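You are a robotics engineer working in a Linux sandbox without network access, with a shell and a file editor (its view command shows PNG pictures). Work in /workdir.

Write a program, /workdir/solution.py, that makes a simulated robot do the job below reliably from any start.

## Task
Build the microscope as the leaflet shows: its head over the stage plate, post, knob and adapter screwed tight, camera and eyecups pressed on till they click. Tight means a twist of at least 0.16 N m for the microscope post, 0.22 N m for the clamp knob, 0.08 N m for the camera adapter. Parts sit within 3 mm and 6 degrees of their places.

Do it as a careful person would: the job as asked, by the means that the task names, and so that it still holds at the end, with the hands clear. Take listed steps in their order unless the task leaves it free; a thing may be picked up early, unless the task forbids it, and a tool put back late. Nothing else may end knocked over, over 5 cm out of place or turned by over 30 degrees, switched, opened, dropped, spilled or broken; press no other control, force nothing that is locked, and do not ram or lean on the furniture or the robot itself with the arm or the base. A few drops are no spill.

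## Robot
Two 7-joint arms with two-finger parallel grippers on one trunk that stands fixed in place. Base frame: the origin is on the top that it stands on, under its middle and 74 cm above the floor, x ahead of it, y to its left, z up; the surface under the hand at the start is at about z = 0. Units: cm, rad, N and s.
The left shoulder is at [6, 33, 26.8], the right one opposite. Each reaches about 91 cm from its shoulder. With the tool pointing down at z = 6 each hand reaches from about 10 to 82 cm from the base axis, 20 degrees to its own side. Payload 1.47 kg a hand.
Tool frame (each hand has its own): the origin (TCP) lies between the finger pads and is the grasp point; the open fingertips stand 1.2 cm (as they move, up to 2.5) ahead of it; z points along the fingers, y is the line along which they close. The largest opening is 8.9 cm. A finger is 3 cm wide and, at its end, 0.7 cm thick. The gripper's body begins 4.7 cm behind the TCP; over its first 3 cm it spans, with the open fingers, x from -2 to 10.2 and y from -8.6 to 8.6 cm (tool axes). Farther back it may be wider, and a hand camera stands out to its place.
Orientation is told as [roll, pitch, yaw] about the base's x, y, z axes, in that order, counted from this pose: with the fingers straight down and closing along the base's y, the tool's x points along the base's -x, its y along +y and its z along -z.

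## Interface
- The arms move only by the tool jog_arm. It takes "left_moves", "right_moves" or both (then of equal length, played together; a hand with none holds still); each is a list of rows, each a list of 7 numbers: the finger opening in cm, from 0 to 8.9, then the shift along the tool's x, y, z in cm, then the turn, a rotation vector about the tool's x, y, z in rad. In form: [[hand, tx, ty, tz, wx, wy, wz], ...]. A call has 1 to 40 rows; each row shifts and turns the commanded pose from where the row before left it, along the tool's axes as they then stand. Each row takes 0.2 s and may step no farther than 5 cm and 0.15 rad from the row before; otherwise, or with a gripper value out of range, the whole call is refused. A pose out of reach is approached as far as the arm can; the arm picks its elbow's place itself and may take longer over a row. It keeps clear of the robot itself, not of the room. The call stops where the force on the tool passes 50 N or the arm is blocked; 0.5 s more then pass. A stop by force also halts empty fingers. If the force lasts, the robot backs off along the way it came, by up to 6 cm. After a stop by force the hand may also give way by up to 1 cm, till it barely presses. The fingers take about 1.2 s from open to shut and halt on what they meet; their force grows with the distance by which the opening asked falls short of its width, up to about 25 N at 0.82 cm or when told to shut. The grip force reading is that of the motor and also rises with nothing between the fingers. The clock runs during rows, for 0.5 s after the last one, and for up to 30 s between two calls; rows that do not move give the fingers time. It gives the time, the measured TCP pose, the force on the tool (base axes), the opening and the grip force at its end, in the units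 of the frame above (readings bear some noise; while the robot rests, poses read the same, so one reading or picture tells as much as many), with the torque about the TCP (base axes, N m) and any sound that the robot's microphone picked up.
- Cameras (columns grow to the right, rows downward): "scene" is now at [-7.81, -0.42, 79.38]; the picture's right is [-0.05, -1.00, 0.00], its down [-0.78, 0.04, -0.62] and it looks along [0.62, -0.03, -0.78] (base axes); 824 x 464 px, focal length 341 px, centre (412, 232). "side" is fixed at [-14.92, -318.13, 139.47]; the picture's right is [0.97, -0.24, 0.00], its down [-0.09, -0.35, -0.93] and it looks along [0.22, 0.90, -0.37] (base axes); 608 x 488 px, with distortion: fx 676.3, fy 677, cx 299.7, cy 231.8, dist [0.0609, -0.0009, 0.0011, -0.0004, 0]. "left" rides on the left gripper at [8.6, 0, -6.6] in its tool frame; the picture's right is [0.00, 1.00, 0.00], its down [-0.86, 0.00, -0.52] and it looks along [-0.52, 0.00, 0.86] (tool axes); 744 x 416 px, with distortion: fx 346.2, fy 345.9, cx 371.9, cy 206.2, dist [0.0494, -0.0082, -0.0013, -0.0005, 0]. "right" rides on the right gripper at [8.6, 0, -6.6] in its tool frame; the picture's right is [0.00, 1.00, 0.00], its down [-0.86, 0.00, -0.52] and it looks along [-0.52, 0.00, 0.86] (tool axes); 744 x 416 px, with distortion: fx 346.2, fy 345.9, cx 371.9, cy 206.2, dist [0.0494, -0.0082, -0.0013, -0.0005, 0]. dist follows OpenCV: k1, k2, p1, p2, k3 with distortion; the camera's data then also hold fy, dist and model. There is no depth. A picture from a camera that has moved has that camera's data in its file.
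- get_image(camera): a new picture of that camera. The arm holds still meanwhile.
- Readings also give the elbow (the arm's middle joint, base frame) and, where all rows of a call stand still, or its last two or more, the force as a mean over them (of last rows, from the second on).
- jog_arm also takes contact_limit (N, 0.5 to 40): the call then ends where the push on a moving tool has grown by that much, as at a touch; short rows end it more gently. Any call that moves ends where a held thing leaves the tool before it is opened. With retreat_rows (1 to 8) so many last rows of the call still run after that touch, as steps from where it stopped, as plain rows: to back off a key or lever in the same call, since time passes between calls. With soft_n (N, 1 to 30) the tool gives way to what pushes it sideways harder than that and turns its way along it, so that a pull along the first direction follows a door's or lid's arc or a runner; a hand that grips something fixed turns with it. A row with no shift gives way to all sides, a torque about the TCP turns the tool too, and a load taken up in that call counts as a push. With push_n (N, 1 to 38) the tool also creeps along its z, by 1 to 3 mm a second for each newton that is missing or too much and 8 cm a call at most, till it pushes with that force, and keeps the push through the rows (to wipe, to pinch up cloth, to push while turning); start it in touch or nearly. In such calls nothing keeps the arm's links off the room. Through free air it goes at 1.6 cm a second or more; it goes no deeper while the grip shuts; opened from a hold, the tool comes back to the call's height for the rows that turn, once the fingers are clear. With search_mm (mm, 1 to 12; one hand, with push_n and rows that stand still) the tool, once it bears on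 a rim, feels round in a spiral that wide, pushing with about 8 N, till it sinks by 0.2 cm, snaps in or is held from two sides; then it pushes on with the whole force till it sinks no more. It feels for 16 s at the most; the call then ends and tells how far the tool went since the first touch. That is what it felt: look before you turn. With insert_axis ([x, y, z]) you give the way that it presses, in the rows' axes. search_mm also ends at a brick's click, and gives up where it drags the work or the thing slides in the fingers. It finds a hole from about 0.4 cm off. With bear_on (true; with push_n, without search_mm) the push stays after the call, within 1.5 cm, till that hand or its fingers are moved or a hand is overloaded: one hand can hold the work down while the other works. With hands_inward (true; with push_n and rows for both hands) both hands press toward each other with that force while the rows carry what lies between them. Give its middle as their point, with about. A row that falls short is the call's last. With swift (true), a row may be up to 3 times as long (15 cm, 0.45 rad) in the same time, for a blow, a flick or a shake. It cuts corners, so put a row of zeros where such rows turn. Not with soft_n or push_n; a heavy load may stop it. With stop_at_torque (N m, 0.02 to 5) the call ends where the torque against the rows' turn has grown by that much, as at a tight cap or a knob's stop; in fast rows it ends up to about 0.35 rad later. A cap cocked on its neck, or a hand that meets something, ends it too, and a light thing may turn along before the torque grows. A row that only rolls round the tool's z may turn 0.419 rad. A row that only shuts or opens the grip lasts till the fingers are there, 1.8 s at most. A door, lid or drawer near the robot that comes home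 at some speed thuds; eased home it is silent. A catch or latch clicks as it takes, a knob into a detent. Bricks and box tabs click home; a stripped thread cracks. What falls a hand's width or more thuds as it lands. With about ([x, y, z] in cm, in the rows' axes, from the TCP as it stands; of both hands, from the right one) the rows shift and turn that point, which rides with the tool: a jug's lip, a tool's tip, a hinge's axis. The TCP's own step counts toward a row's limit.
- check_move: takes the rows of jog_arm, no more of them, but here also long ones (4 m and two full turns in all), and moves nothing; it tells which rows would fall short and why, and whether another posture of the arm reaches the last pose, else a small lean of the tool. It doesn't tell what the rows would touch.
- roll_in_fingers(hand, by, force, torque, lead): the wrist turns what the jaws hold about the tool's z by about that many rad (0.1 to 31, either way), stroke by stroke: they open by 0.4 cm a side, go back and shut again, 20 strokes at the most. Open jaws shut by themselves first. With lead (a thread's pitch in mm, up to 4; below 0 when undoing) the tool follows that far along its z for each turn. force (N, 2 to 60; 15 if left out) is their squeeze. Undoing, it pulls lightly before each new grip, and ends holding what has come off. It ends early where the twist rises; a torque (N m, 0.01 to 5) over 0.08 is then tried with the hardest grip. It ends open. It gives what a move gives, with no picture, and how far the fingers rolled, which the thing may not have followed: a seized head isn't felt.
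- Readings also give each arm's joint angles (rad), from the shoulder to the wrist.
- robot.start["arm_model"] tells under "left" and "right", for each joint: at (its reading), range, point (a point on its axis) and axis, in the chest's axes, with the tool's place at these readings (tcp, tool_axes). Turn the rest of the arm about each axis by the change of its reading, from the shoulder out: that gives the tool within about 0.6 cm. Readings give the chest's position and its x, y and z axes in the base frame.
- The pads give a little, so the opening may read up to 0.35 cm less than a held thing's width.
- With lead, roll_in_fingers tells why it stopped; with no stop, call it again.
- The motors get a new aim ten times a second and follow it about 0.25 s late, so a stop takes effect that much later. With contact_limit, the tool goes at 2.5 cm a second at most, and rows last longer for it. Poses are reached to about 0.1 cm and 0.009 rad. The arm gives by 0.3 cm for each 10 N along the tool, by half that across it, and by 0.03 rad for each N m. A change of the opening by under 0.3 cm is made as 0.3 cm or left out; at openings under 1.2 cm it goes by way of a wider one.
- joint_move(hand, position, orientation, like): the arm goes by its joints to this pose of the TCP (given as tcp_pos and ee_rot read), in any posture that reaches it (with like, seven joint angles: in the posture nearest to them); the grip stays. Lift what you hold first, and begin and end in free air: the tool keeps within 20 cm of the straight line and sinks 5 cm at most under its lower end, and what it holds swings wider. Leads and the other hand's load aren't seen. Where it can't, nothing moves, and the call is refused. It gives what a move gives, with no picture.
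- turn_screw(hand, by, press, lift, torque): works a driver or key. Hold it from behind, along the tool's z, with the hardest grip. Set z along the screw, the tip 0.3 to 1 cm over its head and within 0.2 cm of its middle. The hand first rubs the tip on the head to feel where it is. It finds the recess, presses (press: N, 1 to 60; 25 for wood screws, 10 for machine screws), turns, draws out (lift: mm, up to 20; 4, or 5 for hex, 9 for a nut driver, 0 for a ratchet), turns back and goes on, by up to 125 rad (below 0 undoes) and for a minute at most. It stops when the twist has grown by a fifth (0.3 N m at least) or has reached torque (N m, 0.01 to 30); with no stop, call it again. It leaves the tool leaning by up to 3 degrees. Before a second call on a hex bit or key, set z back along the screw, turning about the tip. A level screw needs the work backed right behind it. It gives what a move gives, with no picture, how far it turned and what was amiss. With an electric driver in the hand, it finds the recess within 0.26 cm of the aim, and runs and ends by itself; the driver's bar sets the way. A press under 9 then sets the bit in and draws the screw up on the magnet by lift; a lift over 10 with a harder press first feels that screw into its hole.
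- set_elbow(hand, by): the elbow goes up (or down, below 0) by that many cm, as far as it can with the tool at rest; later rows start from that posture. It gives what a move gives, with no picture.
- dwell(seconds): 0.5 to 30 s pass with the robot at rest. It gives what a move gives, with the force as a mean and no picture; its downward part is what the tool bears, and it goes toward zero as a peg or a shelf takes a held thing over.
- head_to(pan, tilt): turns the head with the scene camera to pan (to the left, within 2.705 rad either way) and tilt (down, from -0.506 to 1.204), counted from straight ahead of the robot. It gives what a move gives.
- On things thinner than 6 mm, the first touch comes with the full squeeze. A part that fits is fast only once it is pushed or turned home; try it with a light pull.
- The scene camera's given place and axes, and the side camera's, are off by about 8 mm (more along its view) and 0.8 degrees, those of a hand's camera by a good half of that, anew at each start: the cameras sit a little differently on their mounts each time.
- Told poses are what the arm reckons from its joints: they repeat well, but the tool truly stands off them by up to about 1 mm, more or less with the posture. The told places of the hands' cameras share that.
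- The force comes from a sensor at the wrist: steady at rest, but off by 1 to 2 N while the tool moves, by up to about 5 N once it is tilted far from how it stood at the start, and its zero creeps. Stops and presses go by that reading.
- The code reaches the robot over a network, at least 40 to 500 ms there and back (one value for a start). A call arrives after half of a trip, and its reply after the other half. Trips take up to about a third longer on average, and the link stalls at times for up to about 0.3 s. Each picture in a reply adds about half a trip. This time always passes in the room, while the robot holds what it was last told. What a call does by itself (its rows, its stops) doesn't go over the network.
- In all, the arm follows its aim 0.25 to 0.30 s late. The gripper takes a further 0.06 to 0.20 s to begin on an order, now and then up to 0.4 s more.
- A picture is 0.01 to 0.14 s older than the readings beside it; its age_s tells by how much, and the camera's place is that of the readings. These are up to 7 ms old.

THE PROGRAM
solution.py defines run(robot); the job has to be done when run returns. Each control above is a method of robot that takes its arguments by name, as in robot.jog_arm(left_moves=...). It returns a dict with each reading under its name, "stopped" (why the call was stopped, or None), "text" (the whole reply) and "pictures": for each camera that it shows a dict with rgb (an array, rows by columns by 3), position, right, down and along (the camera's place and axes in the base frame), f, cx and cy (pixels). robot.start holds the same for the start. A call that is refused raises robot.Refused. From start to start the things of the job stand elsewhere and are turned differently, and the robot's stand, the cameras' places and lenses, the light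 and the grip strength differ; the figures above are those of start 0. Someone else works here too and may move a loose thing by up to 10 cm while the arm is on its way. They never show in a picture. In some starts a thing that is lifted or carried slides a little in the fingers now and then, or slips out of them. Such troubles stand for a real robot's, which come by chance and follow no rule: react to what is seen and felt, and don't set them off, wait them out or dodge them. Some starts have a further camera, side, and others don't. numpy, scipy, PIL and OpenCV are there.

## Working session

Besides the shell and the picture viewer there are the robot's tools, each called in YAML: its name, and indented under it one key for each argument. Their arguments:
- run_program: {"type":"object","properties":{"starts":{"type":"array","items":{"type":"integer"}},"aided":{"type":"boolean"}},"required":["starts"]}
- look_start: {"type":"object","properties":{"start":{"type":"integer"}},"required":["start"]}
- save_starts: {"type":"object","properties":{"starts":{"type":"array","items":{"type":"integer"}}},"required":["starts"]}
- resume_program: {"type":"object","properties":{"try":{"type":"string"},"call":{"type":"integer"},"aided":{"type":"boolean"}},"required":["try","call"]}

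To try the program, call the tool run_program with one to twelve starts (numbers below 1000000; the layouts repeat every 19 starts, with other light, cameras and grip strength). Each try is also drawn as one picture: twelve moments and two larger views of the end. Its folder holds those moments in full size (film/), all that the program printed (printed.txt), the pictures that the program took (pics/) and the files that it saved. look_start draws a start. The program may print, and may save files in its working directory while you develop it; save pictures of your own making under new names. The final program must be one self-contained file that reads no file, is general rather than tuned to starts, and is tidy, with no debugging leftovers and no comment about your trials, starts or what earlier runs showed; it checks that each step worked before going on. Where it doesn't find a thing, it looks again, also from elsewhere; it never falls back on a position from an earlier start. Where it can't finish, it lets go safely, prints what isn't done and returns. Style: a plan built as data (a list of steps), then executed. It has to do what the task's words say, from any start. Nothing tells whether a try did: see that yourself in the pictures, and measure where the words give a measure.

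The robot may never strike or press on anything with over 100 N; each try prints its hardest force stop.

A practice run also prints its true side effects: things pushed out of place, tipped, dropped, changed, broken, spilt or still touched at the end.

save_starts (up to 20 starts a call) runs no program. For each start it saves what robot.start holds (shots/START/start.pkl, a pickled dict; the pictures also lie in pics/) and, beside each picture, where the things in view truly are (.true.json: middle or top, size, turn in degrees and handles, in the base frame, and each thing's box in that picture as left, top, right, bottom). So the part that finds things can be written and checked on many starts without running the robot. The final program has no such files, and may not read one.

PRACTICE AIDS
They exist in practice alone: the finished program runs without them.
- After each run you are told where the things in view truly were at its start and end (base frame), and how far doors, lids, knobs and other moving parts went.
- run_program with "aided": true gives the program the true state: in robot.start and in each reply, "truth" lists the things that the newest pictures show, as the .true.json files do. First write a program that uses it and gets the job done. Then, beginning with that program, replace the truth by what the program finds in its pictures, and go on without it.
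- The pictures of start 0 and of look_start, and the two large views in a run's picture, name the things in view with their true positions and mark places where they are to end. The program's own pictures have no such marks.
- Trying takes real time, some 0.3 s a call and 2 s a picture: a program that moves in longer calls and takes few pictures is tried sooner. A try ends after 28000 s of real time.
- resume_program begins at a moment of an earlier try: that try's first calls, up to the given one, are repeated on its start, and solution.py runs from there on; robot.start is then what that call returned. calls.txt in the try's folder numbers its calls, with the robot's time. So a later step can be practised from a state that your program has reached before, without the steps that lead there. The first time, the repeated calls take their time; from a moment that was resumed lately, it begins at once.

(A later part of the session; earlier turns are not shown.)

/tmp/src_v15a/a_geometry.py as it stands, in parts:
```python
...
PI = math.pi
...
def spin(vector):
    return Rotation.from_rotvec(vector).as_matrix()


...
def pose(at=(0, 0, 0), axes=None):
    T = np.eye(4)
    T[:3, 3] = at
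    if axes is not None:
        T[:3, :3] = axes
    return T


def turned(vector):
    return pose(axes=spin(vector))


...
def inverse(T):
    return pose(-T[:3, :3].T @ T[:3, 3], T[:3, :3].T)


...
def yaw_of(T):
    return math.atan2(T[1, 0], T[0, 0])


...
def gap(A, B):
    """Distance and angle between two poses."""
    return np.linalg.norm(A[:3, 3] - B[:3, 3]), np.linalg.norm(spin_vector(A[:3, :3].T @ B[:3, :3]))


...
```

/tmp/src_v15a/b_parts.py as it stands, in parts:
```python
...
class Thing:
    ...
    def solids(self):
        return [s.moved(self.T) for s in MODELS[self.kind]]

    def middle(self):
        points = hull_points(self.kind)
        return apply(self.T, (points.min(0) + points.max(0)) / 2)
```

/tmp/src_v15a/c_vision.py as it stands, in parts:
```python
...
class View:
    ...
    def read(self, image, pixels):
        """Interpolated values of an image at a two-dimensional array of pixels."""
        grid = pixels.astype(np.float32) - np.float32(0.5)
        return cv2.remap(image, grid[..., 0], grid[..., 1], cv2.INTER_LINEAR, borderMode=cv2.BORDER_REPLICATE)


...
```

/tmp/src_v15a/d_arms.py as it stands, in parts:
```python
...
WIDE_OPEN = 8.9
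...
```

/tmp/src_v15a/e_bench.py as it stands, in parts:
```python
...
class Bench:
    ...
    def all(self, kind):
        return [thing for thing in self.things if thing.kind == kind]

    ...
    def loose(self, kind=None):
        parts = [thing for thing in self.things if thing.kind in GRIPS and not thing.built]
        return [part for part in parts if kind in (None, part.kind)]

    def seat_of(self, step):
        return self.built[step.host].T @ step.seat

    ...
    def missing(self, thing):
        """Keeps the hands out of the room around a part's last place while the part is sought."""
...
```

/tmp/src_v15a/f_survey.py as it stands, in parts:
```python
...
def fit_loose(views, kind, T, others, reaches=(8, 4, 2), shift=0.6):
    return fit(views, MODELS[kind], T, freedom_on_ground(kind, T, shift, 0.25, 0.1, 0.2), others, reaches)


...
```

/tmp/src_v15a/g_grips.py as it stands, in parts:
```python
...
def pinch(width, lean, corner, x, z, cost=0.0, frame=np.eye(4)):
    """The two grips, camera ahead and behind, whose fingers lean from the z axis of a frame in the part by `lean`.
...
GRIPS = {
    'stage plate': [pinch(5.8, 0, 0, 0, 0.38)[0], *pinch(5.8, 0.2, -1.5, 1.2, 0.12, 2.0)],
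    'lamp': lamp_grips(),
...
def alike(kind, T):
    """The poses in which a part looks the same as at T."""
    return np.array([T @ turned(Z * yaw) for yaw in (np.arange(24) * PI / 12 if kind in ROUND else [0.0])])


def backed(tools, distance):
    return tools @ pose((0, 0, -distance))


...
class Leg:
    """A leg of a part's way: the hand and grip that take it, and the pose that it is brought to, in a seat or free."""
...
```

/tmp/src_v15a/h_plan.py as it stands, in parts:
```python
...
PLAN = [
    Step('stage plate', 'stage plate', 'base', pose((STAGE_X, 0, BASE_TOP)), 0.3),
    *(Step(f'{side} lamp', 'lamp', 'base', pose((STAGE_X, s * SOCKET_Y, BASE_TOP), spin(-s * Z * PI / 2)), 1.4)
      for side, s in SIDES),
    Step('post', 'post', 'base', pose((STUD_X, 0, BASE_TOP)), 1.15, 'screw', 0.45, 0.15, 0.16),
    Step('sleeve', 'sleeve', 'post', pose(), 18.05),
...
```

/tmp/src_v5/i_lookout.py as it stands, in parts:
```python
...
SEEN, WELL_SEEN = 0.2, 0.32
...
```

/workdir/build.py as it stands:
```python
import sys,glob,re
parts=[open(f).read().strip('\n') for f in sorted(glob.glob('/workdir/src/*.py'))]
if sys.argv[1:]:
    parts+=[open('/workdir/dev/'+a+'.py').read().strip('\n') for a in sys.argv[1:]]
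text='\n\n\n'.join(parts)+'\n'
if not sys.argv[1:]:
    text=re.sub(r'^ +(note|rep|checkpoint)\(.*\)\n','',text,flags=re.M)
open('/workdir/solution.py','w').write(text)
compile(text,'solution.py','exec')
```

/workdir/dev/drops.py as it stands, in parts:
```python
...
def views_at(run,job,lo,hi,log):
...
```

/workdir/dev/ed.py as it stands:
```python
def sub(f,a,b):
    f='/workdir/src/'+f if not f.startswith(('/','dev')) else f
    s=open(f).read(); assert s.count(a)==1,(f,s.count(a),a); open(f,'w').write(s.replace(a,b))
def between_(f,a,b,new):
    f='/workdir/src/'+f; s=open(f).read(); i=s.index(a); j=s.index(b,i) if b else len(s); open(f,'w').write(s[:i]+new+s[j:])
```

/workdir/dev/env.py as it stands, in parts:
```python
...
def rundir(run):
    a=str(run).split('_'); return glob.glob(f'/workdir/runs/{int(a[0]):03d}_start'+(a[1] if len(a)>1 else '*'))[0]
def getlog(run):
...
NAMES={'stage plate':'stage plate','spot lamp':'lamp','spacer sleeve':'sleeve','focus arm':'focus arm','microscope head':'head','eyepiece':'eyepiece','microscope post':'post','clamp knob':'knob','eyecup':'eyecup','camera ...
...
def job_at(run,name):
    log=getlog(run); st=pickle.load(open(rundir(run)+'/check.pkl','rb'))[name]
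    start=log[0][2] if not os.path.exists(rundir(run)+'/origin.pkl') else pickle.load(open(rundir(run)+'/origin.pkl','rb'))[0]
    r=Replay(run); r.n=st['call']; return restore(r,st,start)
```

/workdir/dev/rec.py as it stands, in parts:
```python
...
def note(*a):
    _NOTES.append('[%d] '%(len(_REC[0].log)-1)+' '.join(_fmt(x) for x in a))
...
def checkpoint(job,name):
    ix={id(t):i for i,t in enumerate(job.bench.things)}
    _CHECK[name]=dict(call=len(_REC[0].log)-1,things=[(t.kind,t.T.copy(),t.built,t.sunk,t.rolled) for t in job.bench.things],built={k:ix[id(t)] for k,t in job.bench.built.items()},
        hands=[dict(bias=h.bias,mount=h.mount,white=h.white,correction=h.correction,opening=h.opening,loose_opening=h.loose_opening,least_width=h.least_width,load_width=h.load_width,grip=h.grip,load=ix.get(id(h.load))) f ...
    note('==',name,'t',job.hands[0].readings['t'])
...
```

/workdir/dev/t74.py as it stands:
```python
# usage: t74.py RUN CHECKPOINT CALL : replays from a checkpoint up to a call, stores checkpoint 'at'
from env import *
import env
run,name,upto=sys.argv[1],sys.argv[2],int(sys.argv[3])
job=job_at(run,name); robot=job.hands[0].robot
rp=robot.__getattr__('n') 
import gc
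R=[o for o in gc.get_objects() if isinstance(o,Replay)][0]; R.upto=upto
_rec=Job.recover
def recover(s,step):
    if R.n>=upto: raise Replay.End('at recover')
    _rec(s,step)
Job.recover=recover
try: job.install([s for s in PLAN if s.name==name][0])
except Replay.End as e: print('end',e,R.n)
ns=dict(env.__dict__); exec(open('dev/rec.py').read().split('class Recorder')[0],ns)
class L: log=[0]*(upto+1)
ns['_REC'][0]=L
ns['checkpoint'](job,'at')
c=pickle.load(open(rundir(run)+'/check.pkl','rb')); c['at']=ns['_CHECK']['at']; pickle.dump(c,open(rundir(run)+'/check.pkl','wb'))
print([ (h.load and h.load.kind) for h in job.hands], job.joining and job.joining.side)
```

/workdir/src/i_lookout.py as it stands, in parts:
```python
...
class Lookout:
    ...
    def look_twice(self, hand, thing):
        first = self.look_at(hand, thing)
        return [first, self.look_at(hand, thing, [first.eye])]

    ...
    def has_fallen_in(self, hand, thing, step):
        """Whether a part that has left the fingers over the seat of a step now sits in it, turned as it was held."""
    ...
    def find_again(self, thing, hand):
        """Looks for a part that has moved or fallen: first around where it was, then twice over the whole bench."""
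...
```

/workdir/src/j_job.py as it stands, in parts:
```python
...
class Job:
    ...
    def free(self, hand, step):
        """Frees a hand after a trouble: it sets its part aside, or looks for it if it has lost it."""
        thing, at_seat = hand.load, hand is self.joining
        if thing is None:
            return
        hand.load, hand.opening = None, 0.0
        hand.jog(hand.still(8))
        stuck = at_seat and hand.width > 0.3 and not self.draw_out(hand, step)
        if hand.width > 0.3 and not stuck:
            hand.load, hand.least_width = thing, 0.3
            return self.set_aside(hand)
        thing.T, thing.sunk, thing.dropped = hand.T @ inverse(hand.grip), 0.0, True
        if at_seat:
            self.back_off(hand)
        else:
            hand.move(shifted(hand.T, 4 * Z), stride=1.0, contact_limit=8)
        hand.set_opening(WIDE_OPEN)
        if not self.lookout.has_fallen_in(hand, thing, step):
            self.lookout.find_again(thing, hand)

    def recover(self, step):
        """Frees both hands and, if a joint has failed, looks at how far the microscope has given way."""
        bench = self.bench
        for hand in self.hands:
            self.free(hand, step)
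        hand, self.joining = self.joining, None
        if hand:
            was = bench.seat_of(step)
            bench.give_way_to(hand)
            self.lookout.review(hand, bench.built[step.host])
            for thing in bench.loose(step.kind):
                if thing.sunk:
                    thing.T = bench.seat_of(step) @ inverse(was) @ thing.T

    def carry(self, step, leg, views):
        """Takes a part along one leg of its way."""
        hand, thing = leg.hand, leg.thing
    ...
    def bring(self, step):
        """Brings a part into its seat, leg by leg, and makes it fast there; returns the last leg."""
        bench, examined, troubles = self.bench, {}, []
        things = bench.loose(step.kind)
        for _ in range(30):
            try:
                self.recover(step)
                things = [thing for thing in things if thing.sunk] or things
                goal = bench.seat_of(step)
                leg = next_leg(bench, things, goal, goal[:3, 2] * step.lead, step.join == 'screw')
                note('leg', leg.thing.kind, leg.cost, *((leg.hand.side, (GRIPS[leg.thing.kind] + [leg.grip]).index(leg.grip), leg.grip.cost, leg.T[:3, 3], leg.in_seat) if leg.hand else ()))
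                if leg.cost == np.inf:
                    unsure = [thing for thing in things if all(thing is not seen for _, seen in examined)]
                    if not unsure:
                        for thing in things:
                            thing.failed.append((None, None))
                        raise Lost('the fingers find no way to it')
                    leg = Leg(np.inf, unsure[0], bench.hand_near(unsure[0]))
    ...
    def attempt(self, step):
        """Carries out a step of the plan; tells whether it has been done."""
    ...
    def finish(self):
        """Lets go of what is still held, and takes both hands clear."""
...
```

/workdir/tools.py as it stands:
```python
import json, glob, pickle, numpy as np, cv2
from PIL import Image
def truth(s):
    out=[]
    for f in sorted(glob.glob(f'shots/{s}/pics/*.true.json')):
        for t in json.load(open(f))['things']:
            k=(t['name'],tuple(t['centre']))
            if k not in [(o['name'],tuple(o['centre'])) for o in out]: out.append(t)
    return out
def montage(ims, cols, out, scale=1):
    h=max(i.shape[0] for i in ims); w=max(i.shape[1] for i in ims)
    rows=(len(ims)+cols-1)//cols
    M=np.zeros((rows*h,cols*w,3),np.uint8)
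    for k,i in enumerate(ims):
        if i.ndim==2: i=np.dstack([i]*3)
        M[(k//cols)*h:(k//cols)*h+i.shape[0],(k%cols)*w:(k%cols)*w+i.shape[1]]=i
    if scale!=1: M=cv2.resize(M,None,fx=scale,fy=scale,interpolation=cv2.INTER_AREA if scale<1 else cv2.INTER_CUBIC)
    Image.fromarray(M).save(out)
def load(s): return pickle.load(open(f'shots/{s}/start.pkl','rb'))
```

View /tmp/m.png

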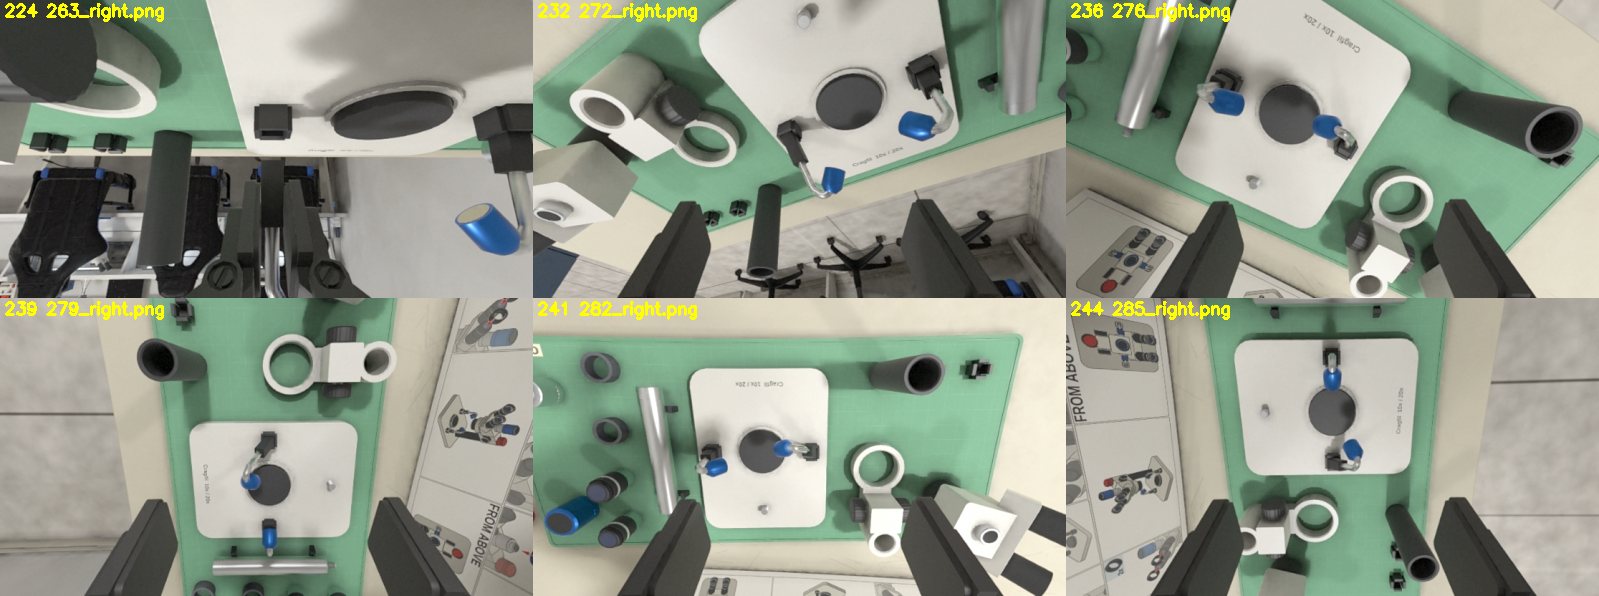

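```bash
cd /workdir && cat src/f_survey.py
```

```text
# ---------------------------------------------------------------- finding things

MAT_COLOUR = np.array([0.425, 0.68, 0.535])
SEEN, WELL_SEEN, PLAINLY_SEEN = 0.2, 0.32, 0.52


def white_of(views):
    """How a camera reads white, judged by the green mat, since white itself may be overexposed."""
    rgb = np.vstack([view.raw[::2, ::2].reshape(-1, 3) for view in views]).astype(float)
    green = (rgb[:, 1] > 1.25 * rgb[:, 0]) & (rgb[:, 1] > 1.08 * rgb[:, 2]) & (rgb[:, 1] > 30)
    return np.percentile(rgb[green], 80, axis=0) / MAT_COLOUR if green.sum() > 200 else np.percentile(rgb, 90, axis=0)


def seek_base(views, low, high, cell):
    """The rough pose of the white base on its green mat, with a score."""
    pattern = [block('green', (-14, 14), (-16, 16), (0, MAT_TOP)), *Thing('base', pose(Z * MAT_TOP)).solids()]
    score, T = Chart(views, low, high, cell).seek(pattern, np.arange(-0.3, 0.31, 0.05), 1)[0]
    return score, shifted(T, Z * MAT_TOP)


def calibrate(hand, views, base):
    """Finds how the hand's camera really sits, and the base's pose, from views of the base."""
    hand.white = white_of(views)
    for view in views:
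        view.set_white(hand.white)
    base = seek_base(views, base[:2, 3] - 20, base[:2, 3] + 20, 0.3)[1]
    prior = np.array([0.4, 0.4, 0.4, 0.01, 0.01, 0.01, 1, 1, 0.05, 1e-3, 1e-3, 0.03])
    values, strength = np.zeros(12), 0.0
    for reach in (14, 9, 5, 3, 2):
        outlines = outlines_of(views, MODELS['base'], nudged(base, values[6:]))
        for outline in outlines:
            outline.search(nudged(base, values[6:]), reach)

        def slips(guess):
            return [o.slip(nudged(base, guess[6:]), nudged(o.view.told, guess[:6])) for o in outlines]

        values = settle(outlines, slips, max(0.7, reach / 2), prior / 2, values)
        strength = support(outlines, slips(values))
        hand.mount = nudged(np.eye(4), values[:6])
        for view in views:
            view.set_mount(hand.mount)
    return nudged(base, values[6:]), strength


def resting(kind, axes):
    """The pose at the origin in which a model that is turned by `axes` stands on z = 0."""
    points = hull_points(kind) @ np.transpose(axes)
    return pose(-np.r_[(points.min(0) + points.max(0))[:2] / 2, points[:, 2].min()], axes)


def usual_rests(kind):
    """How a part lies when it is laid out."""
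    if kind == 'lamp':
        return [resting(kind, spin(X * s * PI / 2 - s * X * 0.04)) for s in (-1, 1)]
    if kind == 'post':
        return [shifted(resting(kind, spin(Y * PI / 2)), Z * 0.45)]
    return [resting(kind, np.eye(3))]


@cache
def all_rests(kind):
    """How a part may lie after a fall: on any face of its hull that has the centre of mass over it."""
    volumes = [s.half[2] * (np.prod(s.half[:2]) - np.prod(s.half[:2] - s.wall) * bool(s.wall)) for s in MODELS[kind]]
    faces = -ConvexHull(hull_points(kind) - np.average([s.T[:3, 3] for s in MODELS[kind]], 0, volumes)).equations
    faces = faces[np.argsort(faces[:, 3])]
    ups, heights, found = faces[:, :3], faces[:, 3], []
    for up in ups[(heights[:, None] * ups @ ups.T <= heights + 1e-4).all(1)]:
        up = np.array([-math.hypot(*up[:2]), 0, up[2]]) if kind in ROUND else up
        if all(up @ other < 0.95 for other in found) and (up[2] > -0.99 or kind not in (*ENDS_ALIKE, 'lamp', 'post')):
            found.append(up)
    return [resting(kind, swing(up, Z)) for up in found]


def useful_rests(thing):
    """How a part may be put down, the best for a new grip first: upright, or for a lamp on its side. Last, as it is."""
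    best = Y * math.copysign(1, thing.T[2, 1]) if thing.kind == 'lamp' else Z
    return [*sorted(all_rests(thing.kind), key=lambda rest: -rest[2, :3] @ best), resting(thing.kind, thing.T[:3, :3])]


def freedom_on_ground(kind, T, shift, lift, tilt, turn):
    """The motions of a part at rest that a fit may use, as columns in the part's own axes."""
    back, middle = T[:3, :3].T, Thing(kind, np.eye(4)).middle()
    columns = [np.r_[back @ v, 0, 0, 0] for v in (X * shift, Y * shift, Z * lift)]
    for v in (X * tilt, Y * tilt, Z * turn):
        about = back @ v * ((1, 1, 0) if kind in ROUND else 1)
        columns.append(np.r_[np.cross(middle, about), about])
    return np.transpose(columns)


def fit_loose(views, kind, T, others, reaches=(8, 4, 2), shift=0.6):
    return fit(views, MODELS[kind], T, freedom_on_ground(kind, T, shift, 0.25, 0.1, 0.2), others, reaches)


def leanings(bench, kind, T):
    """The pose T of a part and, if it is a small one over a step in the ground, that pose tipped down the step."""
    points = apply(T, hull_points(kind))
    heights = bench.ground(points[:, :2] + np.array([(0.6, 0.6), (-0.6, -0.6)])[:, None]).mean(0)
    uphill, middle, poses = unit(np.r_[(heights - heights.mean()) @ points[:, :2], 0]), pose(points.mean(0)), [T]
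    for lean in (0.15, 0.3) if np.ptp(heights) and np.ptp(points[:, :2], axis=0).max() < 8 else ():
        leaning = middle @ turned(np.cross(uphill, Z) * lean) @ inverse(middle) @ T
        corners = apply(leaning, hull_points(kind))
        poses.append(shifted(leaning, Z * (bench.ground(corners[:, :2]) - corners[:, 2]).max()))
    return poses


@cache
def skin(kind):
    """Points spread over a model's surface, with their outward normals and their colours."""
    def distances(points):
        return np.array([s.distance(points) for s in MODELS[kind]])

    corners = hull_points(kind)
    points = np.random.default_rng(0).uniform(corners.min(0) - 0.5, corners.max(0) + 0.5, (20000, 3))
    points = points[np.abs(distances(points).min(0) - 0.25) < 0.1][:160]
    apart = distances(points)
    normals = unit(np.stack([distances(points + 0.01 * axis).min(0) - apart.min(0) for axis in (X, Y, Z)], -1))
    colours = np.array([COLOURS.index(s.colour) for s in MODELS[kind]])[apart.argmin(0)]
    return points - normals * apart.min(0)[:, None], normals, colours


def likeness(view, shares, kind, poses):
    """For each pose, how well a picture shows a part's colours on it and lacks them just outside its outline."""
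    points, normals, colours = skin(kind)
    eyes = np.einsum('nij,ni->nj', poses[:, :3, :3], view.eye - poses[:, :3, 3])
    facing, score = unit(eyes) @ normals.T, 0.0
    for out, weights, gain in ((-0.1, ramp(facing, 0, 0.5), 1.0), (0.35, ramp(np.abs(facing), 0.4, 0.1), -0.5)):
        pixels = np.clip(view.project(carried(points + out * normals, poses)), 0, view.size - 1).astype(int)
        weights = weights / np.sqrt(np.bincount(colours)[colours])
        shown = shares[colours, pixels[..., 1], pixels[..., 0]]
        score = score + gain * (weights * shown).sum(1) / (weights.sum(1) + 0.1)
    return score


def tumbled_poses(bench, shares, kind, place):
    """Some unlike poses around a place in which a part, leaning in any way, matches its colours in some views.

    `shares` maps each view to its colours. A swarm of poses is shaken less and less, and each time those that match
    best and lie lowest are kept.
    """
    rng, middle = np.random.default_rng(0), Thing(kind, np.eye(4)).middle()
    rests = np.array(all_rests(kind))[rng.integers(len(all_rests(kind)), size=1200), :3, :3]
    axes, at = spin(np.outer(rng.uniform(-PI, PI, len(rests)), Z)) @ rests, np.tile(place * (1, 1, 0), (len(rests), 1))
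    for shake in (1.0, 0.8, 0.6, 0.45, 0.3, 0.2, 0.12, 0.08):
        axes = spin(rng.normal(0, 0.35 * shake, at.shape)) @ axes
        at = at + rng.normal(0, shake, at.shape) * (1.2, 1.2, 0.8)
        poses = np.tile(np.eye(4), (len(at), 1, 1))
        poses[:, :3, :3], poses[:, :3, 3] = axes, at - axes @ middle
        points = carried(skin(kind)[0][:60], poses)
        rise = np.maximum((bench.ground(points[..., :2]) - points[..., 2]).max(1) - 0.15, 0)
        at[:, 2], poses[:, 2, 3] = at[:, 2] + rise, poses[:, 2, 3] + rise
        match = np.mean([likeness(view, share, kind, poses) for view, share in shares.items()], 0)
        order = np.argsort(0.035 * at[:, 2] - match)
        marks = (axes[:, :, 2] if kind in ROUND else axes.reshape(-1, 9))[order[:300]]
        rivals = np.tril(np.linalg.norm(marks[:, None] - marks, axis=-1) < 0.6, -1).sum(1)
        kept = np.repeat(order[:300][rivals < 8][:50], 10)
        axes, at = axes[kept], at[kept]
    return poses[order[:300][rivals == 0][:4]]


def shows_mark(view, kind, T, others):
    """1 where a view shows the dark hole under a knob or the grey disc on a camera at pose T, -1 where it lacks."""
    end = T if kind == 'knob' else T @ pose(3.8 * Z, spin(X * PI))
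    sight = end[:3, 3] - view.eye
    if unit(sight) @ end[:3, 2] < 0.3 or first_hit(others, view.eye, unit(sight)[None])[0] < np.linalg.norm(sight):
        return 0
    rings = view.project(apply(end, [[spin(Z * k * PI / 4) @ X * radius for k in range(8)] for radius in (0.15, 1.15)]))
    middle, face = view.read(view.rgb, rings)[..., 0].mean(1)
    marked = middle < 0.55 * face if kind == 'knob' else view.read(view.colour[BLUE], rings[1]).mean() < 0.5
    return 1 if marked else -1


def right_end_up(thing, views, others):
    """A part's pose, or that pose turned end for end if the part is round and the views show it so."""
    kind, body = thing.kind, max(MODELS[thing.kind], key=lambda s: s.half.prod()).T
    poses = [thing.T, thing.T @ body @ turned(X * PI) @ inverse(body)]
    if kind in ENDS_ALIKE:
        return max(poses, key=lambda T: T[2, 2])
    if kind in ('knob', 'camera') and (thing.upset or thing.T[2, 2] < 0.95):
        return max(poses, key=lambda T: sum(shows_mark(view, kind, T, others) for view in views) + 0.5 * T[2, 2])
    if kind not in ROUND or thing.T[2, 2] > 0.95:
        return thing.T
    fits = [fit_loose(views, kind, T, others) for T in poses]
    worth = [strength * sum(likeness(view, view.colour, kind, T[None])[0] for view in views) for T, strength in fits]
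    return fits[1][0] if worth[1] > 1.05 * worth[0] else thing.T


def overlap(a, b):
    """How deep two things reach into each other, narrow hollows counted as filled."""
    return max(-clearance([s.filled() for s in two.solids()], carried(model_balls(one.kind), one.T[None]),
                          model_balls(one.kind)[:, 3])[0] for one, two in ((a, b), (b, a)))


def hidden_share(view, thing, others=()):
    """How much of a thing lies outside a view or behind the fingers or other solids."""
    points = apply(thing.T, hull_points(thing.kind)[::5])
    depth = first_hit([*view.screens, *others], view.eye, unit(points - view.eye))[0]
    return np.mean(~view.inside(view.project(points), 10) | (depth < np.linalg.norm(points - view.eye, axis=1) - 0.5))


def best_views(views, thing, others, count=3):
    """The views that show a thing nearest and most fully."""
    return sorted(views, key=lambda view: np.linalg.norm(thing.middle() - view.eye)
                  * (1 + 4 * hidden_share(view, thing, others)))[:count]


def seek_part(bench, chart, kind, known, fallen):
    """How well a part is seen at its likeliest place that no known thing takes up, and its fitted pose there.

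    It lies as it was laid out, unless it has `fallen`.
    """
    found, count = [], 6 if fallen else 4
    for rest in usual_rests(kind) + all_rests(kind) * fallen:
        solids = [s.moved(rest) for s in MODELS[kind]]
        upright = kind in ROUND and abs(rest[2, 2]) > 0.9
        for score, T in chart.seek(solids, [0.0] if upright else np.arange(36) * PI / 18, 3 * count):
            found.append((score, Thing(kind, T @ rest)))
    found.sort(key=lambda f: -f[0])
    others = [s for thing in known for s in thing.solids()]

    def is_free(thing, depth=0.8, among=known):
        return all(overlap(thing, other) < depth for other in among)

    def try_out(score, views, start, reaches=(6, 3, 2)):
        T, strength = fit_loose(views, kind, start, others, reaches)
        strength *= ramp(np.mean([hidden_share(view, Thing(kind, T), others) for view in views]), 0.8, 0.35)
        if is_free(Thing(kind, T), among=[o for o in known if o.built or o.kind == kind or strength < WELL_SEEN]):
            fitted.append((strength * max(score, 0) ** 0.5 * (1.15 if T[2, 2] > 0.95 else 1), strength, T))

    likeliest = list(islice((f for f in found if is_free(f[1])), count))
    fitted = [(0.0, 0.0, (likeliest or found)[0][1].T)]
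    for score, thing in likeliest:
        for start in leanings(bench, kind, thing.T):
            try_out(score, best_views(chart.views, thing, others), start)
    places = []
    for score, thing in found:
        if not fallen or len(places) == 4 or max(fitted, key=lambda f: f[0])[1] > PLAINLY_SEEN:
            break
        if all(np.linalg.norm(thing.middle() - place) > 3 for place in places) and is_free(thing, 2.0):
            places.append(thing.middle())
            views = best_views(chart.views, thing, others)
            for start in tumbled_poses(bench, {view: chart.colours[view] for view in views}, kind, thing.middle()):
                try_out(score, views, start, (8, 6, 4, 3, 2))
    return max(fitted, key=lambda f: f[0])[1:]


def find_part(bench, chart, kind, known, upset=False, enough=WELL_SEEN):
    """Seeks a part as it was laid out, and in any pose if it isn't seen well enough so or is known to be upset."""
    laid = (-1.0, None) if upset else seek_part(bench, chart, kind, known, False)
    if laid[0] >= (WELL_SEEN + 0.1 if kind == 'lamp' else enough):
        return laid
    fallen = seek_part(bench, chart, kind, known, True)
    return fallen if fallen[0] > laid[0] + 0.08 else laid


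def find_leaflet(views, mat):
    """How well the easel is seen at its likeliest place behind the mat, and its pose there."""
    chart = Chart(views, (5, -55), (mat[0, 3] - 5, 50), 0.6)
    behind = chart.grid[..., 0] < mat[0, 3] - 23.5
    fits = [fit(views, MODELS['leaflet'], T, freedom_on_ground('leaflet', T, 3, 0.01, 0.001, 0.1), (), (20, 10, 5, 2))
            for _, T in chart.seek(MODELS['leaflet'], np.arange(-0.5, 0.51, 0.035), 4, 3, behind)]
    return max(fits, key=lambda f: f[1])[::-1]
```

```bash
cd /workdir && python3 - <<'E'
exec(open('/workdir/dev/ed.py').read())
between_('i_lookout.py',"    def has_fallen_in(","    def find_again(",'''    def has_fallen_in(self, hand, thing, step):
        """Whether a part that has left the fingers over the seat of a step now sits in it or leans in its mouth."""
        bench, was = self.bench, thing.T
        seat = bench.seat_of(step)
        over = inverse(seat) @ was
        if thing.kind != step.kind or np.linalg.norm(over[:2, 3]) > 2.5:
            return False
        as_held, leans = turned(Z * yaw_of(over)), product((0.2, 0.45), spin(np.outer(np.arange(8), Z) * PI / 4) @ X)
        starts = [seat @ pose(step.catch * Z) @ as_held,
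                  *(seat @ pose((step.depth - 0.3) * Z, spin(lean * about)) @ as_held for lean, about in leans)]
        thing.T, thing.sunk = starts[0], step.depth
        with bench.missing(thing):
            views = self.look_twice(hand, thing)
        fits = [fit_loose(views, thing.kind, start, bench.solids([thing]), shift=0.3) for start in starts]
        T, strength = max(fits, key=lambda f: f[1] + 0.08 * (f is fits[0]))
        note('fallen in', thing.kind, (inverse(seat) @ T)[:3, 2:].T, fits[0][1], strength)
        thing.T, thing.sunk = (T, step.depth) if strength >= WELL_SEEN else (was, 0.0)
        return thing.sunk > 0

''')
E
cat dev/t73.py; grep -n "FALLEN IN\|SABOTAGE" runs/059_*/notes.txt | cut -c1-120
```

```text
# strength of a part fitted at its seat before it is there (false) and after (true)
from drops import *
import env
env.note=lambda *a:None
steps=[s for s in PLAN if isinstance(s,Step)]
for run in sys.argv[1].split(','):
    log=getlog(run); ck=pickle.load(open(rundir(run)+'/check.pkl','rb')); out=[]
    for step in steps[1:]:
        if step.name not in ck: continue
        job=job_at(run,step.name); b=job.bench
        # the review that showed the host, or for lamps/post the one before
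        ref=step.name
        if step.kind=='eyecup': ref=[s.name for s in PLAN if s.name in ck][[s.name for s in PLAN if s.name in ck].index(step.host)+1]
        end=ck[ref]['call']; ims=[n for n in range(end+1) if log[n][0]=='get_image'][-2:]
        views=views_at(run,job,ims[0]-1,end,log)
        th=b.loose(step.kind)[0]; th.T,th.sunk=b.seat_of(step)@pose(step.catch*Z),step.depth
        out.append(f'{step.kind[:6]} {job.lookout.refit(th,views):.2f}')
    print(run,*out,flush=True)
runs/059_start140/notes.txt:60:[103] SABOTAGE lamp [ 0.01 -0.15  1.23]
runs/059_start140/notes.txt:62:[112] FALLEN IN True
runs/059_start140/notes.txt:136:[230] SABOTAGE lamp [-0.05 -0.06  2.14]
runs/059_start140/notes.txt:138:[241] FALLEN IN False
runs/059_start140/notes.txt:227:[396] SABOTAGE post [0.06 0.04 0.51]
runs/059_start140/notes.txt:229:[403] FALLEN IN True
runs/059_start140/notes.txt:340:[561] SABOTAGE head [-0.07  0.03  3.73]
runs/059_start140/notes.txt:342:[568] FALLEN IN True
runs/059_start140/notes.txt:459:[723] SABOTAGE eyepiece [-0.06 -0.    0.77]
runs/059_start140/notes.txt:461:[731] FALLEN IN True
runs/059_start140/notes.txt:535:[846] SABOTAGE eyecup [-0.03 -0.01  0.24]
runs/059_start140/notes.txt:537:[854] FALLEN IN True
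runs/059_start140/notes.txt:579:[926] SABOTAGE eyecup [-0.   -0.01  0.33]
runs/059_start140/notes.txt:581:[934] FALLEN IN True
runs/059_start154/notes.txt:74:[129] SABOTAGE lamp [0.01 0.01 1.24]
runs/059_start154/notes.txt:76:[140] FALLEN IN True
runs/059_start154/notes.txt:133:[226] SABOTAGE lamp [-0.01  0.01  1.51]
runs/059_start154/notes.txt:135:[236] FALLEN IN False
runs/059_start162/notes.txt:175:[296] SABOTAGE post [0.07 0.   0.41]
runs/059_start162/notes.txt:177:[304] FALLEN IN True
runs/059_start162/notes.txt:212:[365] SABOTAGE sleeve [ 0.04 -0.01  3.22]
runs/059_start162/notes.txt:214:[373] FALLEN IN True
runs/059_start162/notes.txt:266:[443] SABOTAGE focus arm [ 0.05 -0.05  2.89]
runs/059_start162/notes.txt:268:[451] FALLEN IN True
runs/059_start162/notes.txt:372:[611] SABOTAGE head [0.03 0.06 1.68]
runs/059_start162/notes.txt:374:[619] FALLEN IN True
runs/059_start162/notes.txt:416:[678] SABOTAGE adapter [-0.02 -0.06  0.28]
runs/059_start162/notes.txt:418:[686] FALLEN IN True
runs/059_start162/notes.txt:465:[751] SABOTAGE camera [-0.03 -0.    0.31]
runs/059_start162/notes.txt:467:[759] FALLEN IN True
runs/059_start162/notes.txt:517:[829] SABOTAGE eyepiece [ 0.01 -0.    0.73]
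runs/059_start162/notes.txt:519:[837] FALLEN IN True
runs/059_start162/notes.txt:585:[942] SABOTAGE eyecup [ 0.   -0.03  0.23]
runs/059_start162/notes.txt:587:[950] FALLEN IN True
```

```bash
cd /workdir && cat > dev/t76.py <<'E'
# has_fallen_in offline: on sabotaged seats (true) and on empty seats (false)
from drops import *
import env,re
steps=[s for s in PLAN if isinstance(s,Step)]
def test(run,log,ck,step,a,b):
    job=job_at(run,step.name); bench=job.bench
    views=views_at(run,job,a,b,log); job.lookout.look_twice=lambda h,t:views
    th=min(bench.loose(step.kind),key=lambda t:0); th.T=bench.seat_of(step)@pose(step.depth*Z)
    return job.lookout.has_fallen_in(job.hands[0],th,step),th
for run in sys.argv[2].split(','):
    log=getlog(run); ck=pickle.load(open(rundir(run)+'/check.pkl','rb'))
    if sys.argv[1]=='true':
        for m in re.finditer(r'\[(\d+)\] FALLEN IN (\w+)',open(rundir(run)+'/notes.txt').read()):
            end=int(m.group(1)); step=[s for s in steps if s.name in ck and ck[s.name]['call']<end][-1]
            ims=[n for n in range(end+1) if log[n][0]=='get_image'][-2:]
            print(run,end,m.group(2),end=' '); ok,th=test(run,log,ck,step,ims[0]-1,end)
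            print('     truth',[(x['centre'],x['tilt']) for x in log[end][2]['truth'] if NAMES.get(x['name'])==step.kind and np.linalg.norm(x['centre']-th.middle())<6],'fit',th.middle(),round(math.degrees(math.acos(th.T[2,2]))),ok)
    else:
        for step in steps[1:]:
            if step.name not in ck: continue
            names=[s.name for s in PLAN if s.name in ck]
            ref=names[names.index(step.host)+1] if step.kind=='eyecup' else step.name
            end=ck[ref]['call']; ims=[n for n in range(end+1) if log[n][0]=='get_image'][-2:]
            test(run,log,ck,step,ims[0]-1,end)
E
time python3 dev/t76.py true 059_140,059_154,059_162 2>&1 | cut -c1-170
```

```text
059_140 112 True fallen in lamp [[-0.04  0.03  1.  ] /  [ 0.   -0.01 -0.09]] 0.27 0.27
     truth [([52.1, 9.8, 6.1], 3)] fit [51.96  7.07  7.5 ] 0 False
059_140 241 False fallen in lamp [[-0.04 -0.02  1.  ] /  [ 0.12  0.06 -0.06]] 0.11 0.11
     truth [([56.0, -3.7, 4.1], 97)] fit [52.02 -3.23  7.48] 0 False
059_140 403 True fallen in post [[-0.    0.    1.  ] /  [ 0.04 -0.02  0.44]] 0.50 0.50
     truth [([43.7, 2.0, 11.8], 0)] fit [43.63  1.94 11.76] 0 True
059_140 568 True fallen in head [[-0.   -0.    1.  ] /  [ 0.06 -0.01 -0.11]] 0.52 0.52
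     truth [([54.2, 2.1, 17.0], 0)] fit [54.07  2.05 17.04] 0 True
059_140 731 True fallen in eyepiece [[ 0.02  0.01  1.  ] /  [-0.07  0.06 -0.  ]] 0.68 0.68
     truth [([59.3, 5.2, 22.3], 45)] fit [59.15  5.16 22.45] 46 True
059_140 854 True fallen in eyecup [[-0.03  0.    1.  ] /  [-0.02 -0.03  0.19]] 0.55 0.55
     truth [([61.3, 5.1, 24.3], 45)] fit [61.19  5.   24.36] 44 True
059_140 934 True fallen in eyecup [[-0.02  0.01  1.  ] /  [-0.   -0.02  0.21]] 0.63 0.63
     truth [([61.1, -1.2, 24.3], 45)] fit [61.03 -1.26 24.37] 45 True
059_154 140 True fallen in lamp [[-0.05 -0.03  1.  ] /  [ 0.21 -0.1   0.13]] 0.21 0.21
     truth [([50.7, 8.4, 6.1], 3)] fit [52.12  7.28  7.43] 0 False
059_154 236 False fallen in lamp [[ 0.21 -0.41  0.89] /  [ 0.05  0.45  1.26]] 0.10 0.56
     truth [([53.4, -2.4, 6.6], 25)] fit [53.23 -2.22  6.6 ] 28 True
059_162 304 True fallen in post [[-0.    0.    1.  ] /  [ 0.03 -0.02  0.4 ]] 0.53 0.53
     truth [([43.7, 2.0, 11.8], 0)] fit [43.82  1.88 11.69] 0 True
059_162 373 True fallen in sleeve [[-0.    0.    1.  ] /  [-0.08  0.03  0.04]] 0.78 0.78
     truth [([43.6, 2.2, 7.8], 0)] fit [43.7   2.08  7.87] 0 True
059_162 451 True fallen in focus arm [[ 0.02 -0.02  1.  ] /  [-0.11  0.05  0.06]] 0.40 0.40
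     truth [([48.5, 2.2, 16.2], 1)] fit [48.62  2.07 16.21] 2 True
059_162 619 True fallen in head [[-0.    0.    1.  ] /  [ 0.06 -0.04 -0.07]] 0.66 0.66
     truth [([54.2, 2.2, 17.0], 0)] fit [54.33  2.04 17.04] 0 True
059_162 686 True fallen in adapter [[-0.    0.    1.  ] /  [-0.02  0.05  0.27]] 0.73 0.73
     truth [([51.9, 2.1, 22.0], 0)] fit [52.03  2.08 22.13] 1 True
059_162 759 True fallen in camera [[-0.01 -0.    1.  ] /  [-0.    0.04  0.2 ]] 0.54 0.54
     truth [([51.9, 2.1, 24.9], 0)] fit [52.03  2.06 25.02] 1 True
059_162 837 True fallen in eyepiece [[ 0.01  0.    1.  ] /  [-0.02  0.08  0.  ]] 0.69 0.69
     truth [([59.3, 5.1, 22.3], 45)] fit [59.4   5.05 22.45] 46 True
059_162 950 True fallen in eyecup [[-0.02  0.01  1.  ] /  [ 0.09  0.03  0.12]] 0.57 0.57
     truth [([61.3, 5.1, 24.3], 45)] fit [61.42  5.01 24.41] 44 True
real	0m21.859s
user	0m21.776s
sys	0m0.203s
```

```bash
cd /workdir && time python3 dev/t76.py false 056_165,056_166,053_138,053_161 2>&1 | awk '{print $3,$4,$(NF-1),$NF}' | sed 's/\[\[.* \([0-9.-]* [0-9.-]*\)$/\1/' | tr '\n' ';' | cut -c1-2500
```

```text
lamp 0.07 0.07;lamp 0.07 0.07;post 0.11 0.11;sleeve 0.04 0.04;focus arm 0.07 0.41;knob 0.04 0.04;head 0.05 0.05;adapter 0.09 0.19;camera 0.03 0.03;eyepiece 0.02 0.02;eyepiece 0.04 0.04;eyecup 0.17 0.17;eyecup 0.18 0.18;lamp 0.07 0.07;lamp 0.05 0.05;post 0.10 0.10;sleeve 0.05 0.05;focus arm 0.07 0.07;knob 0.03 0.03;head 0.06 0.06;adapter 0.09 0.09;camera 0.03 0.03;eyepiece 0.04 0.04;eyepiece 0.06 0.06;eyecup 0.15 0.15;eyecup 0.19 0.19;lamp 0.10 0.10;lamp 0.11 0.11;post 0.08 0.08;sleeve 0.05 0.05;focus arm 0.08 0.43;knob 0.04 0.04;head 0.05 0.05;adapter 0.10 0.30;camera 0.03 0.03;eyepiece 0.03 0.03;eyepiece 0.08 0.08;eyecup 0.17 0.17;eyecup 0.08 0.08;lamp 0.05 0.05;lamp 0.05 0.05;post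 0.15 0.25;sleeve 0.03 0.03;focus arm 0.08 0.08;knob 0.05 0.05;head 0.05 0.05;adapter 0.10 0.10;camera 0.02 0.02;eyepiece 0.05 0.05;eyepiece 0.05 0.05;eyecup 0.19 0.19;eyecup 0.17 0.17;
real	0m56.375s
user	0m55.951s
sys	0m0.392s
```

```bash
cd /workdir && python3 - <<'E'
exec(open('/workdir/dev/ed.py').read())
between_('i_lookout.py',"    def has_fallen_in(","    def find_again(",'''    def has_fallen_in(self, hand, thing, step):
        """Whether a part that has left the fingers over the seat of a step now sits in it or leans in its mouth."""
        bench, was = self.bench, thing.T
        seat = bench.seat_of(step)
        over = inverse(seat) @ was
        if thing.kind != step.kind or np.linalg.norm(over[:2, 3]) > 2.5:
            return False
        as_held = turned(Z * yaw_of(over))
        thing.T, thing.sunk = seat @ pose(step.catch * Z) @ as_held, step.depth
        with bench.missing(thing):
            views = self.look_twice(hand, thing)
        leaning = [seat @ pose((step.depth - 0.3) * Z, spin(spin(Z * k * PI / 4) @ X * lean)) @ as_held
                   for k in range(8) for lean in (0.2, 0.45) if step.depth < 5]
        fits = [fit_loose(views, thing.kind, start, bench.solids([thing]), shift=0.3) for start in (thing.T, *leaning)]
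        worth = [strength - 0.1 * (index > 0) for index, (_, strength) in enumerate(fits)]
        note('fallen in', thing.kind, (inverse(seat) @ fits[np.argmax(worth)][0])[:3, 2:].T, worth[0], max(worth))
        thing.T, thing.sunk = (fits[np.argmax(worth)][0], step.depth) if max(worth) >= WELL_SEEN else (was, 0.0)
        return thing.sunk > 0

''')
E
grep -n "def gap" -A8 src/a_geometry.py; grep -n "def angle_between" -A5 src/a_geometry.py
```

```text
87:def gap(A, B):
88-    """Distance and angle between two poses."""
89-    return np.linalg.norm(A[:3, 3] - B[:3, 3]), np.linalg.norm(spin_vector(A[:3, :3].T @ B[:3, :3]))
90-
91-
92-class Solid:
93-    """A prism along its own z whose section is a rounded rectangle; hollow where it has a wall.
94-
95-    It widens by `taper` for each cm along z. A `smooth` solid shows no crease against its own colour.
38:def angle_between(a, b):
39-    return math.acos(float(np.clip(unit(a) @ unit(b), -1, 1)))
40-
41-
42-def wrapped(angle):
43-    return (angle + PI) % (2 * PI) - PI
```

```bash
cd /workdir && python3 - <<'E'
exec(open('/workdir/dev/ed.py').read())
sub('j_job.py',"""        if not self.lookout.has_fallen_in(hand, thing, step):
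            self.lookout.find_again(thing, hand)
""","""        if self.lookout.has_fallen_in(hand, thing, step):
            self.joining = hand
        else:
            self.lookout.find_again(thing, hand)
""")
sub('j_job.py','''        """Frees both hands and, if a joint has failed, looks at how far the microscope has given way."""
''','''        """Frees both hands; if one has failed at a seat, it looks how far the microscope has moved, and is returned."""
''')
sub('j_job.py',"""                    thing.T = bench.seat_of(step) @ inverse(was) @ thing.T

""","""                    thing.T = bench.seat_of(step) @ inverse(was) @ thing.T
        return hand

""")
sub('j_job.py',"""                self.recover(step)
                things = [thing for thing in things if thing.sunk] or things
                goal = bench.seat_of(step)
""","""                hand = self.recover(step)
                things, goal = [thing for thing in things if thing.sunk] or things, bench.seat_of(step)
                if hand and step.join == 'set' and things[0].sunk and lies_at(things[0], goal):  # it has fallen home
                    return Leg(0.0, things[0], hand)
""")
sub('g_grips.py',"""def backed(tools, distance):""",'''def lies_at(thing, goal):
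    return any(np.less(gap(T, goal), (0.3, 0.15)).all() for T in alike(thing.kind, thing.T))


def backed(tools, distance):''')
sub('g_grips.py',"""    'stage plate': [pinch(5.8, 0, 0, 0, 0.38)[0], *pinch(5.8, 0.2, -1.5, 1.2, 0.12, 2.0)],""",
"""    'stage plate': [pinch(5.8, 0, 0, 0, 0.38)[0], pinch(5.8, 0, 0, 0, 0.52, 5.0)[0],
                    *pinch(5.8, 0.2, -1.5, 1.2, 0.12, 2.0)],""")
E
python3 build.py && python3 dev/lint.py
python3 - <<'E'
import pickle
for r in ('059_start157','059_start154'):
    c=pickle.load(open(f'/workdir/runs/{r}/check.pkl','rb'))
    print({k:v['call'] for k,v in c.items()})
E
python3 dev/t74.py 059_157 'stage plate' 71 2>&1 | tail -2
cat > dev/main_at.py <<'E'
def go(job,name):
    job.joining=job.hands[0]
    for step in PLAN[:1]:
        checkpoint(job,step.name); print(step.name, job.attempt(step))
    job.finish()
E
python3 dev/resume.py 059_157 at main_at
```

```text
unused global _
UNDEFINED move {'stride'}
2587 lines; 0 over 120
{'stage plate': 46, 'stage plate hover': 68}
{'stage plate': 44, 'stage plate hover': 67, 'left lamp': 78, 'left lamp hover': 163, 'right lamp': 174, 'right lamp hover': 223}
end diverged at 50: get_image vs joint_move 50
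[None, None] None
059_start157 call 71 refused before 0 t 126.1
```

```bash
cd /workdir && cat > dev/t77.py <<'E'
# usage: t77.py RUN CHECKPOINT CALL : checkpoint 'at' = that checkpoint with the readings of a later call
import pickle,sys,glob,copy
a=sys.argv[1].split('_'); d=glob.glob(f'/workdir/runs/{int(a[0]):03d}_start'+a[1])[0]
c=pickle.load(open(d+'/check.pkl','rb')); log=pickle.load(open(d+'/log.pkl','rb')); n=int(sys.argv[3])
s=copy.deepcopy(c[sys.argv[2]])
for i in range(s['call'],n+1):
    if isinstance(log[i][2],dict): s['readings'].update({k:v for k,v in log[i][2].items() if k!='pictures'})
s['call']=n; c['at']=s; pickle.dump(c,open(d+'/check.pkl','wb'))
E
python3 dev/t77.py 059_157 'stage plate hover' 71; python3 dev/resume.py 059_157 at main_at
```

```text
059_start157 call 71 refused before 0 t 154.4
```

resume_program:
  try: "059_start157"
  call: 71
  aided: true

```text
start 157: the program ran to its end; ended at 185 s after 22 calls; force stops 0; side effects: none; picture: runs/060_start157/film.png
truly, at the start (base frame, cm): stage plate middle [39.9, 20.4, 1.1], turned -103.0 degrees; spot lamp middle [62.9, -23.4, 1.5], turned 15.0 degrees; spot lamp middle [67.0, -29.9, 1.2], turned 105.0 degrees; spacer sleeve middle [57.8, -22.1, 6.2], turned -29.0 degrees; focus arm middle [45.9, -23.5, 3.7], turned 90.0 degrees; microscope head middle [39.1, -37.5, 6.6], turned -87.0 degrees; eyepiece middle [39.7, 12.3, 3.2], turned 140.0 degrees; eyepiece middle [48.0, 11.5, 3.2], turned 90.0 degrees; microscope post middle [51.3, 5.1, 2.4], turned 90.0 degrees; clamp knob middle [51.5, 31.1, 1.0], turned -125.0 degrees; eyecup middle [54.7, 11.5, 1.5], turned 90.0 degrees; eyecup middle [61.5, 11.5, 1.5], turned 90.0 degrees; camera adapter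 middle [68.8, -7.0, 1.9], turned 100.0 degrees; microscope camera middle [60.1, 25.0, 2.4], turned -21.0 degrees; microscope leaflet middle [23.2, 0.3, 13.3], turned 89.0 degrees; microscope base middle [51.5, -8.0, 2.2], turned 90.0 degrees
truly, at the end (base frame, cm): stage plate middle [52.2, -8.0, 2.7], turned -121.0 degrees; spot lamp middle [62.9, -23.4, 1.5], turned 15.0 degrees; spot lamp middle [67.0, -29.9, 1.2], turned 106.0 degrees; spacer sleeve middle [57.8, -22.1, 6.2], turned -29.0 degrees; focus arm middle [45.9, -23.5, 3.7], turned 90.0 degrees; microscope head middle [39.1, -37.5, 6.6], turned -87.0 degrees; eyepiece middle [39.7, 12.3, 3.2], turned 140.0 degrees; eyepiece middle [48.0, 11.5, 3.2], turned 90.0 degrees; microscope post middle [51.3, 5.1, 2.4], turned 90.0 degrees; clamp knob middle [51.5, 31.1, 1.0], turned -125.0 degrees; eyecup middle [54.7, 11.5, 1.5], turned 90.0 degrees; eyecup middle [61.5, 11.5, 1.5], turned 90.0 degrees; camera adapter middle [68.8, -7.0, 1.9], turned 100.0 degrees; microscope camera middle [60.1, 25.0, 2.4], turned -22.0 degrees
stage plate True
cpu 2
```

```bash
cd /workdir && python3 dev/t77.py 059_154 'right lamp hover' 229; cat > dev/main_at.py <<'E'
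def go(job,name):
    hand=job.hands[1]; step=PLAN[2]; thing,hand.load=hand.load,None; hand.opening=WIDE_OPEN
    thing.T,thing.sunk,thing.dropped=job.bench.seat_of(step)@pose(1.5*Z),0.0,True
    print(job.lookout.has_fallen_in(hand,thing,step)); job.joining=hand
    print(step.name, job.attempt(step))
    job.finish()
E
python3 dev/resume.py 059_154 at main_at
```

```text
059_start154 call 229 refused before 0 t 416.1
```

resume_program:
  try: "059_start154"
  call: 229
  aided: true

```text
start 154: the program ran to its end; ended at 492 s after 50 calls; force stops 0; side effects: none; picture: runs/061_start154/film.png
truly, at the start (base frame, cm): stage plate middle [63.6, 40.8, 0.4], turned -37.0 degrees; spot lamp middle [68.2, -22.1, 0.8], turned 145.0 degrees; spot lamp middle [66.4, -12.6, 1.4], turned 153.0 degrees; spacer sleeve middle [61.5, -13.5, 6.2], turned 90.0 degrees; focus arm middle [45.9, -13.5, 3.7], turned 90.0 degrees; microscope head middle [44.0, -25.3, 6.6], turned -17.0 degrees; eyepiece middle [41.5, 21.5, 3.2], turned 90.0 degrees; eyepiece middle [48.0, 21.5, 3.2], turned 90.0 degrees; microscope post middle [51.3, 15.2, 2.4], turned 90.0 degrees; clamp knob middle [42.2, 37.4, 1.0], turned -158.0 degrees; eyecup middle [54.7, 21.5, 1.5], turned 90.0 degrees; eyecup middle [62.5, 21.0, 1.5], turned 121.0 degrees; camera adapter middle [59.6, 28.2, 2.6], turned 67.0 degrees; microscope camera middle [43.3, 27.9, 2.6], turned -70.0 degrees; microscope base middle [51.5, 2.0, 2.2], turned 90.0 degrees; work tray middle [51.5, 2.0, 1.1], turned 90.0 degrees
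truly, at the end (base frame, cm): stage plate middle [52.1, 2.0, 2.7], turned -24.0 degrees; spot lamp middle [52.1, 7.0, 6.1], turned -90.0 degrees; spot lamp middle [52.1, -3.0, 6.1], turned 90.0 degrees; spacer sleeve middle [61.5, -13.5, 6.2], turned 90.0 degrees; focus arm middle [45.9, -13.5, 3.7], turned 90.0 degrees; microscope head middle [44.0, -25.3, 6.6], turned -17.0 degrees; eyepiece middle [41.5, 21.5, 3.2], turned 90.0 degrees; eyepiece middle [48.0, 21.5, 3.2], turned 90.0 degrees; microscope post middle [51.3, 15.2, 2.4], turned 90.0 degrees; clamp knob middle [42.2, 37.4, 1.0], turned -158.0 degrees; eyecup middle [54.7, 21.5, 1.5], turned 90.0 degrees; eyecup middle [62.5, 21.0, 1.5], turned 121.0 degrees; camera adapter middle [59.6, 28.2, 2.6], turned 67.0 degrees; microscope camera middle [43.3, 27.9, 2.6], turned -70.0 degrees
truly, parts that move: postal box right front ear turns from 90 (shut) to 0 (open) degrees: -0 at the start, -0 to -0 on the way, -0 at the end; postal box inner wall turns from 90 (shut) to 0 (open) degrees: 0 at the start, 0 to 0 on the way, 0 at the end
True
right lamp True
cpu 6
```

```bash
cd /workdir && rm -rf /tmp/src_v15 && cp -r src /tmp/src_v15
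python3 build.py rec
```

```text
(no output)
```

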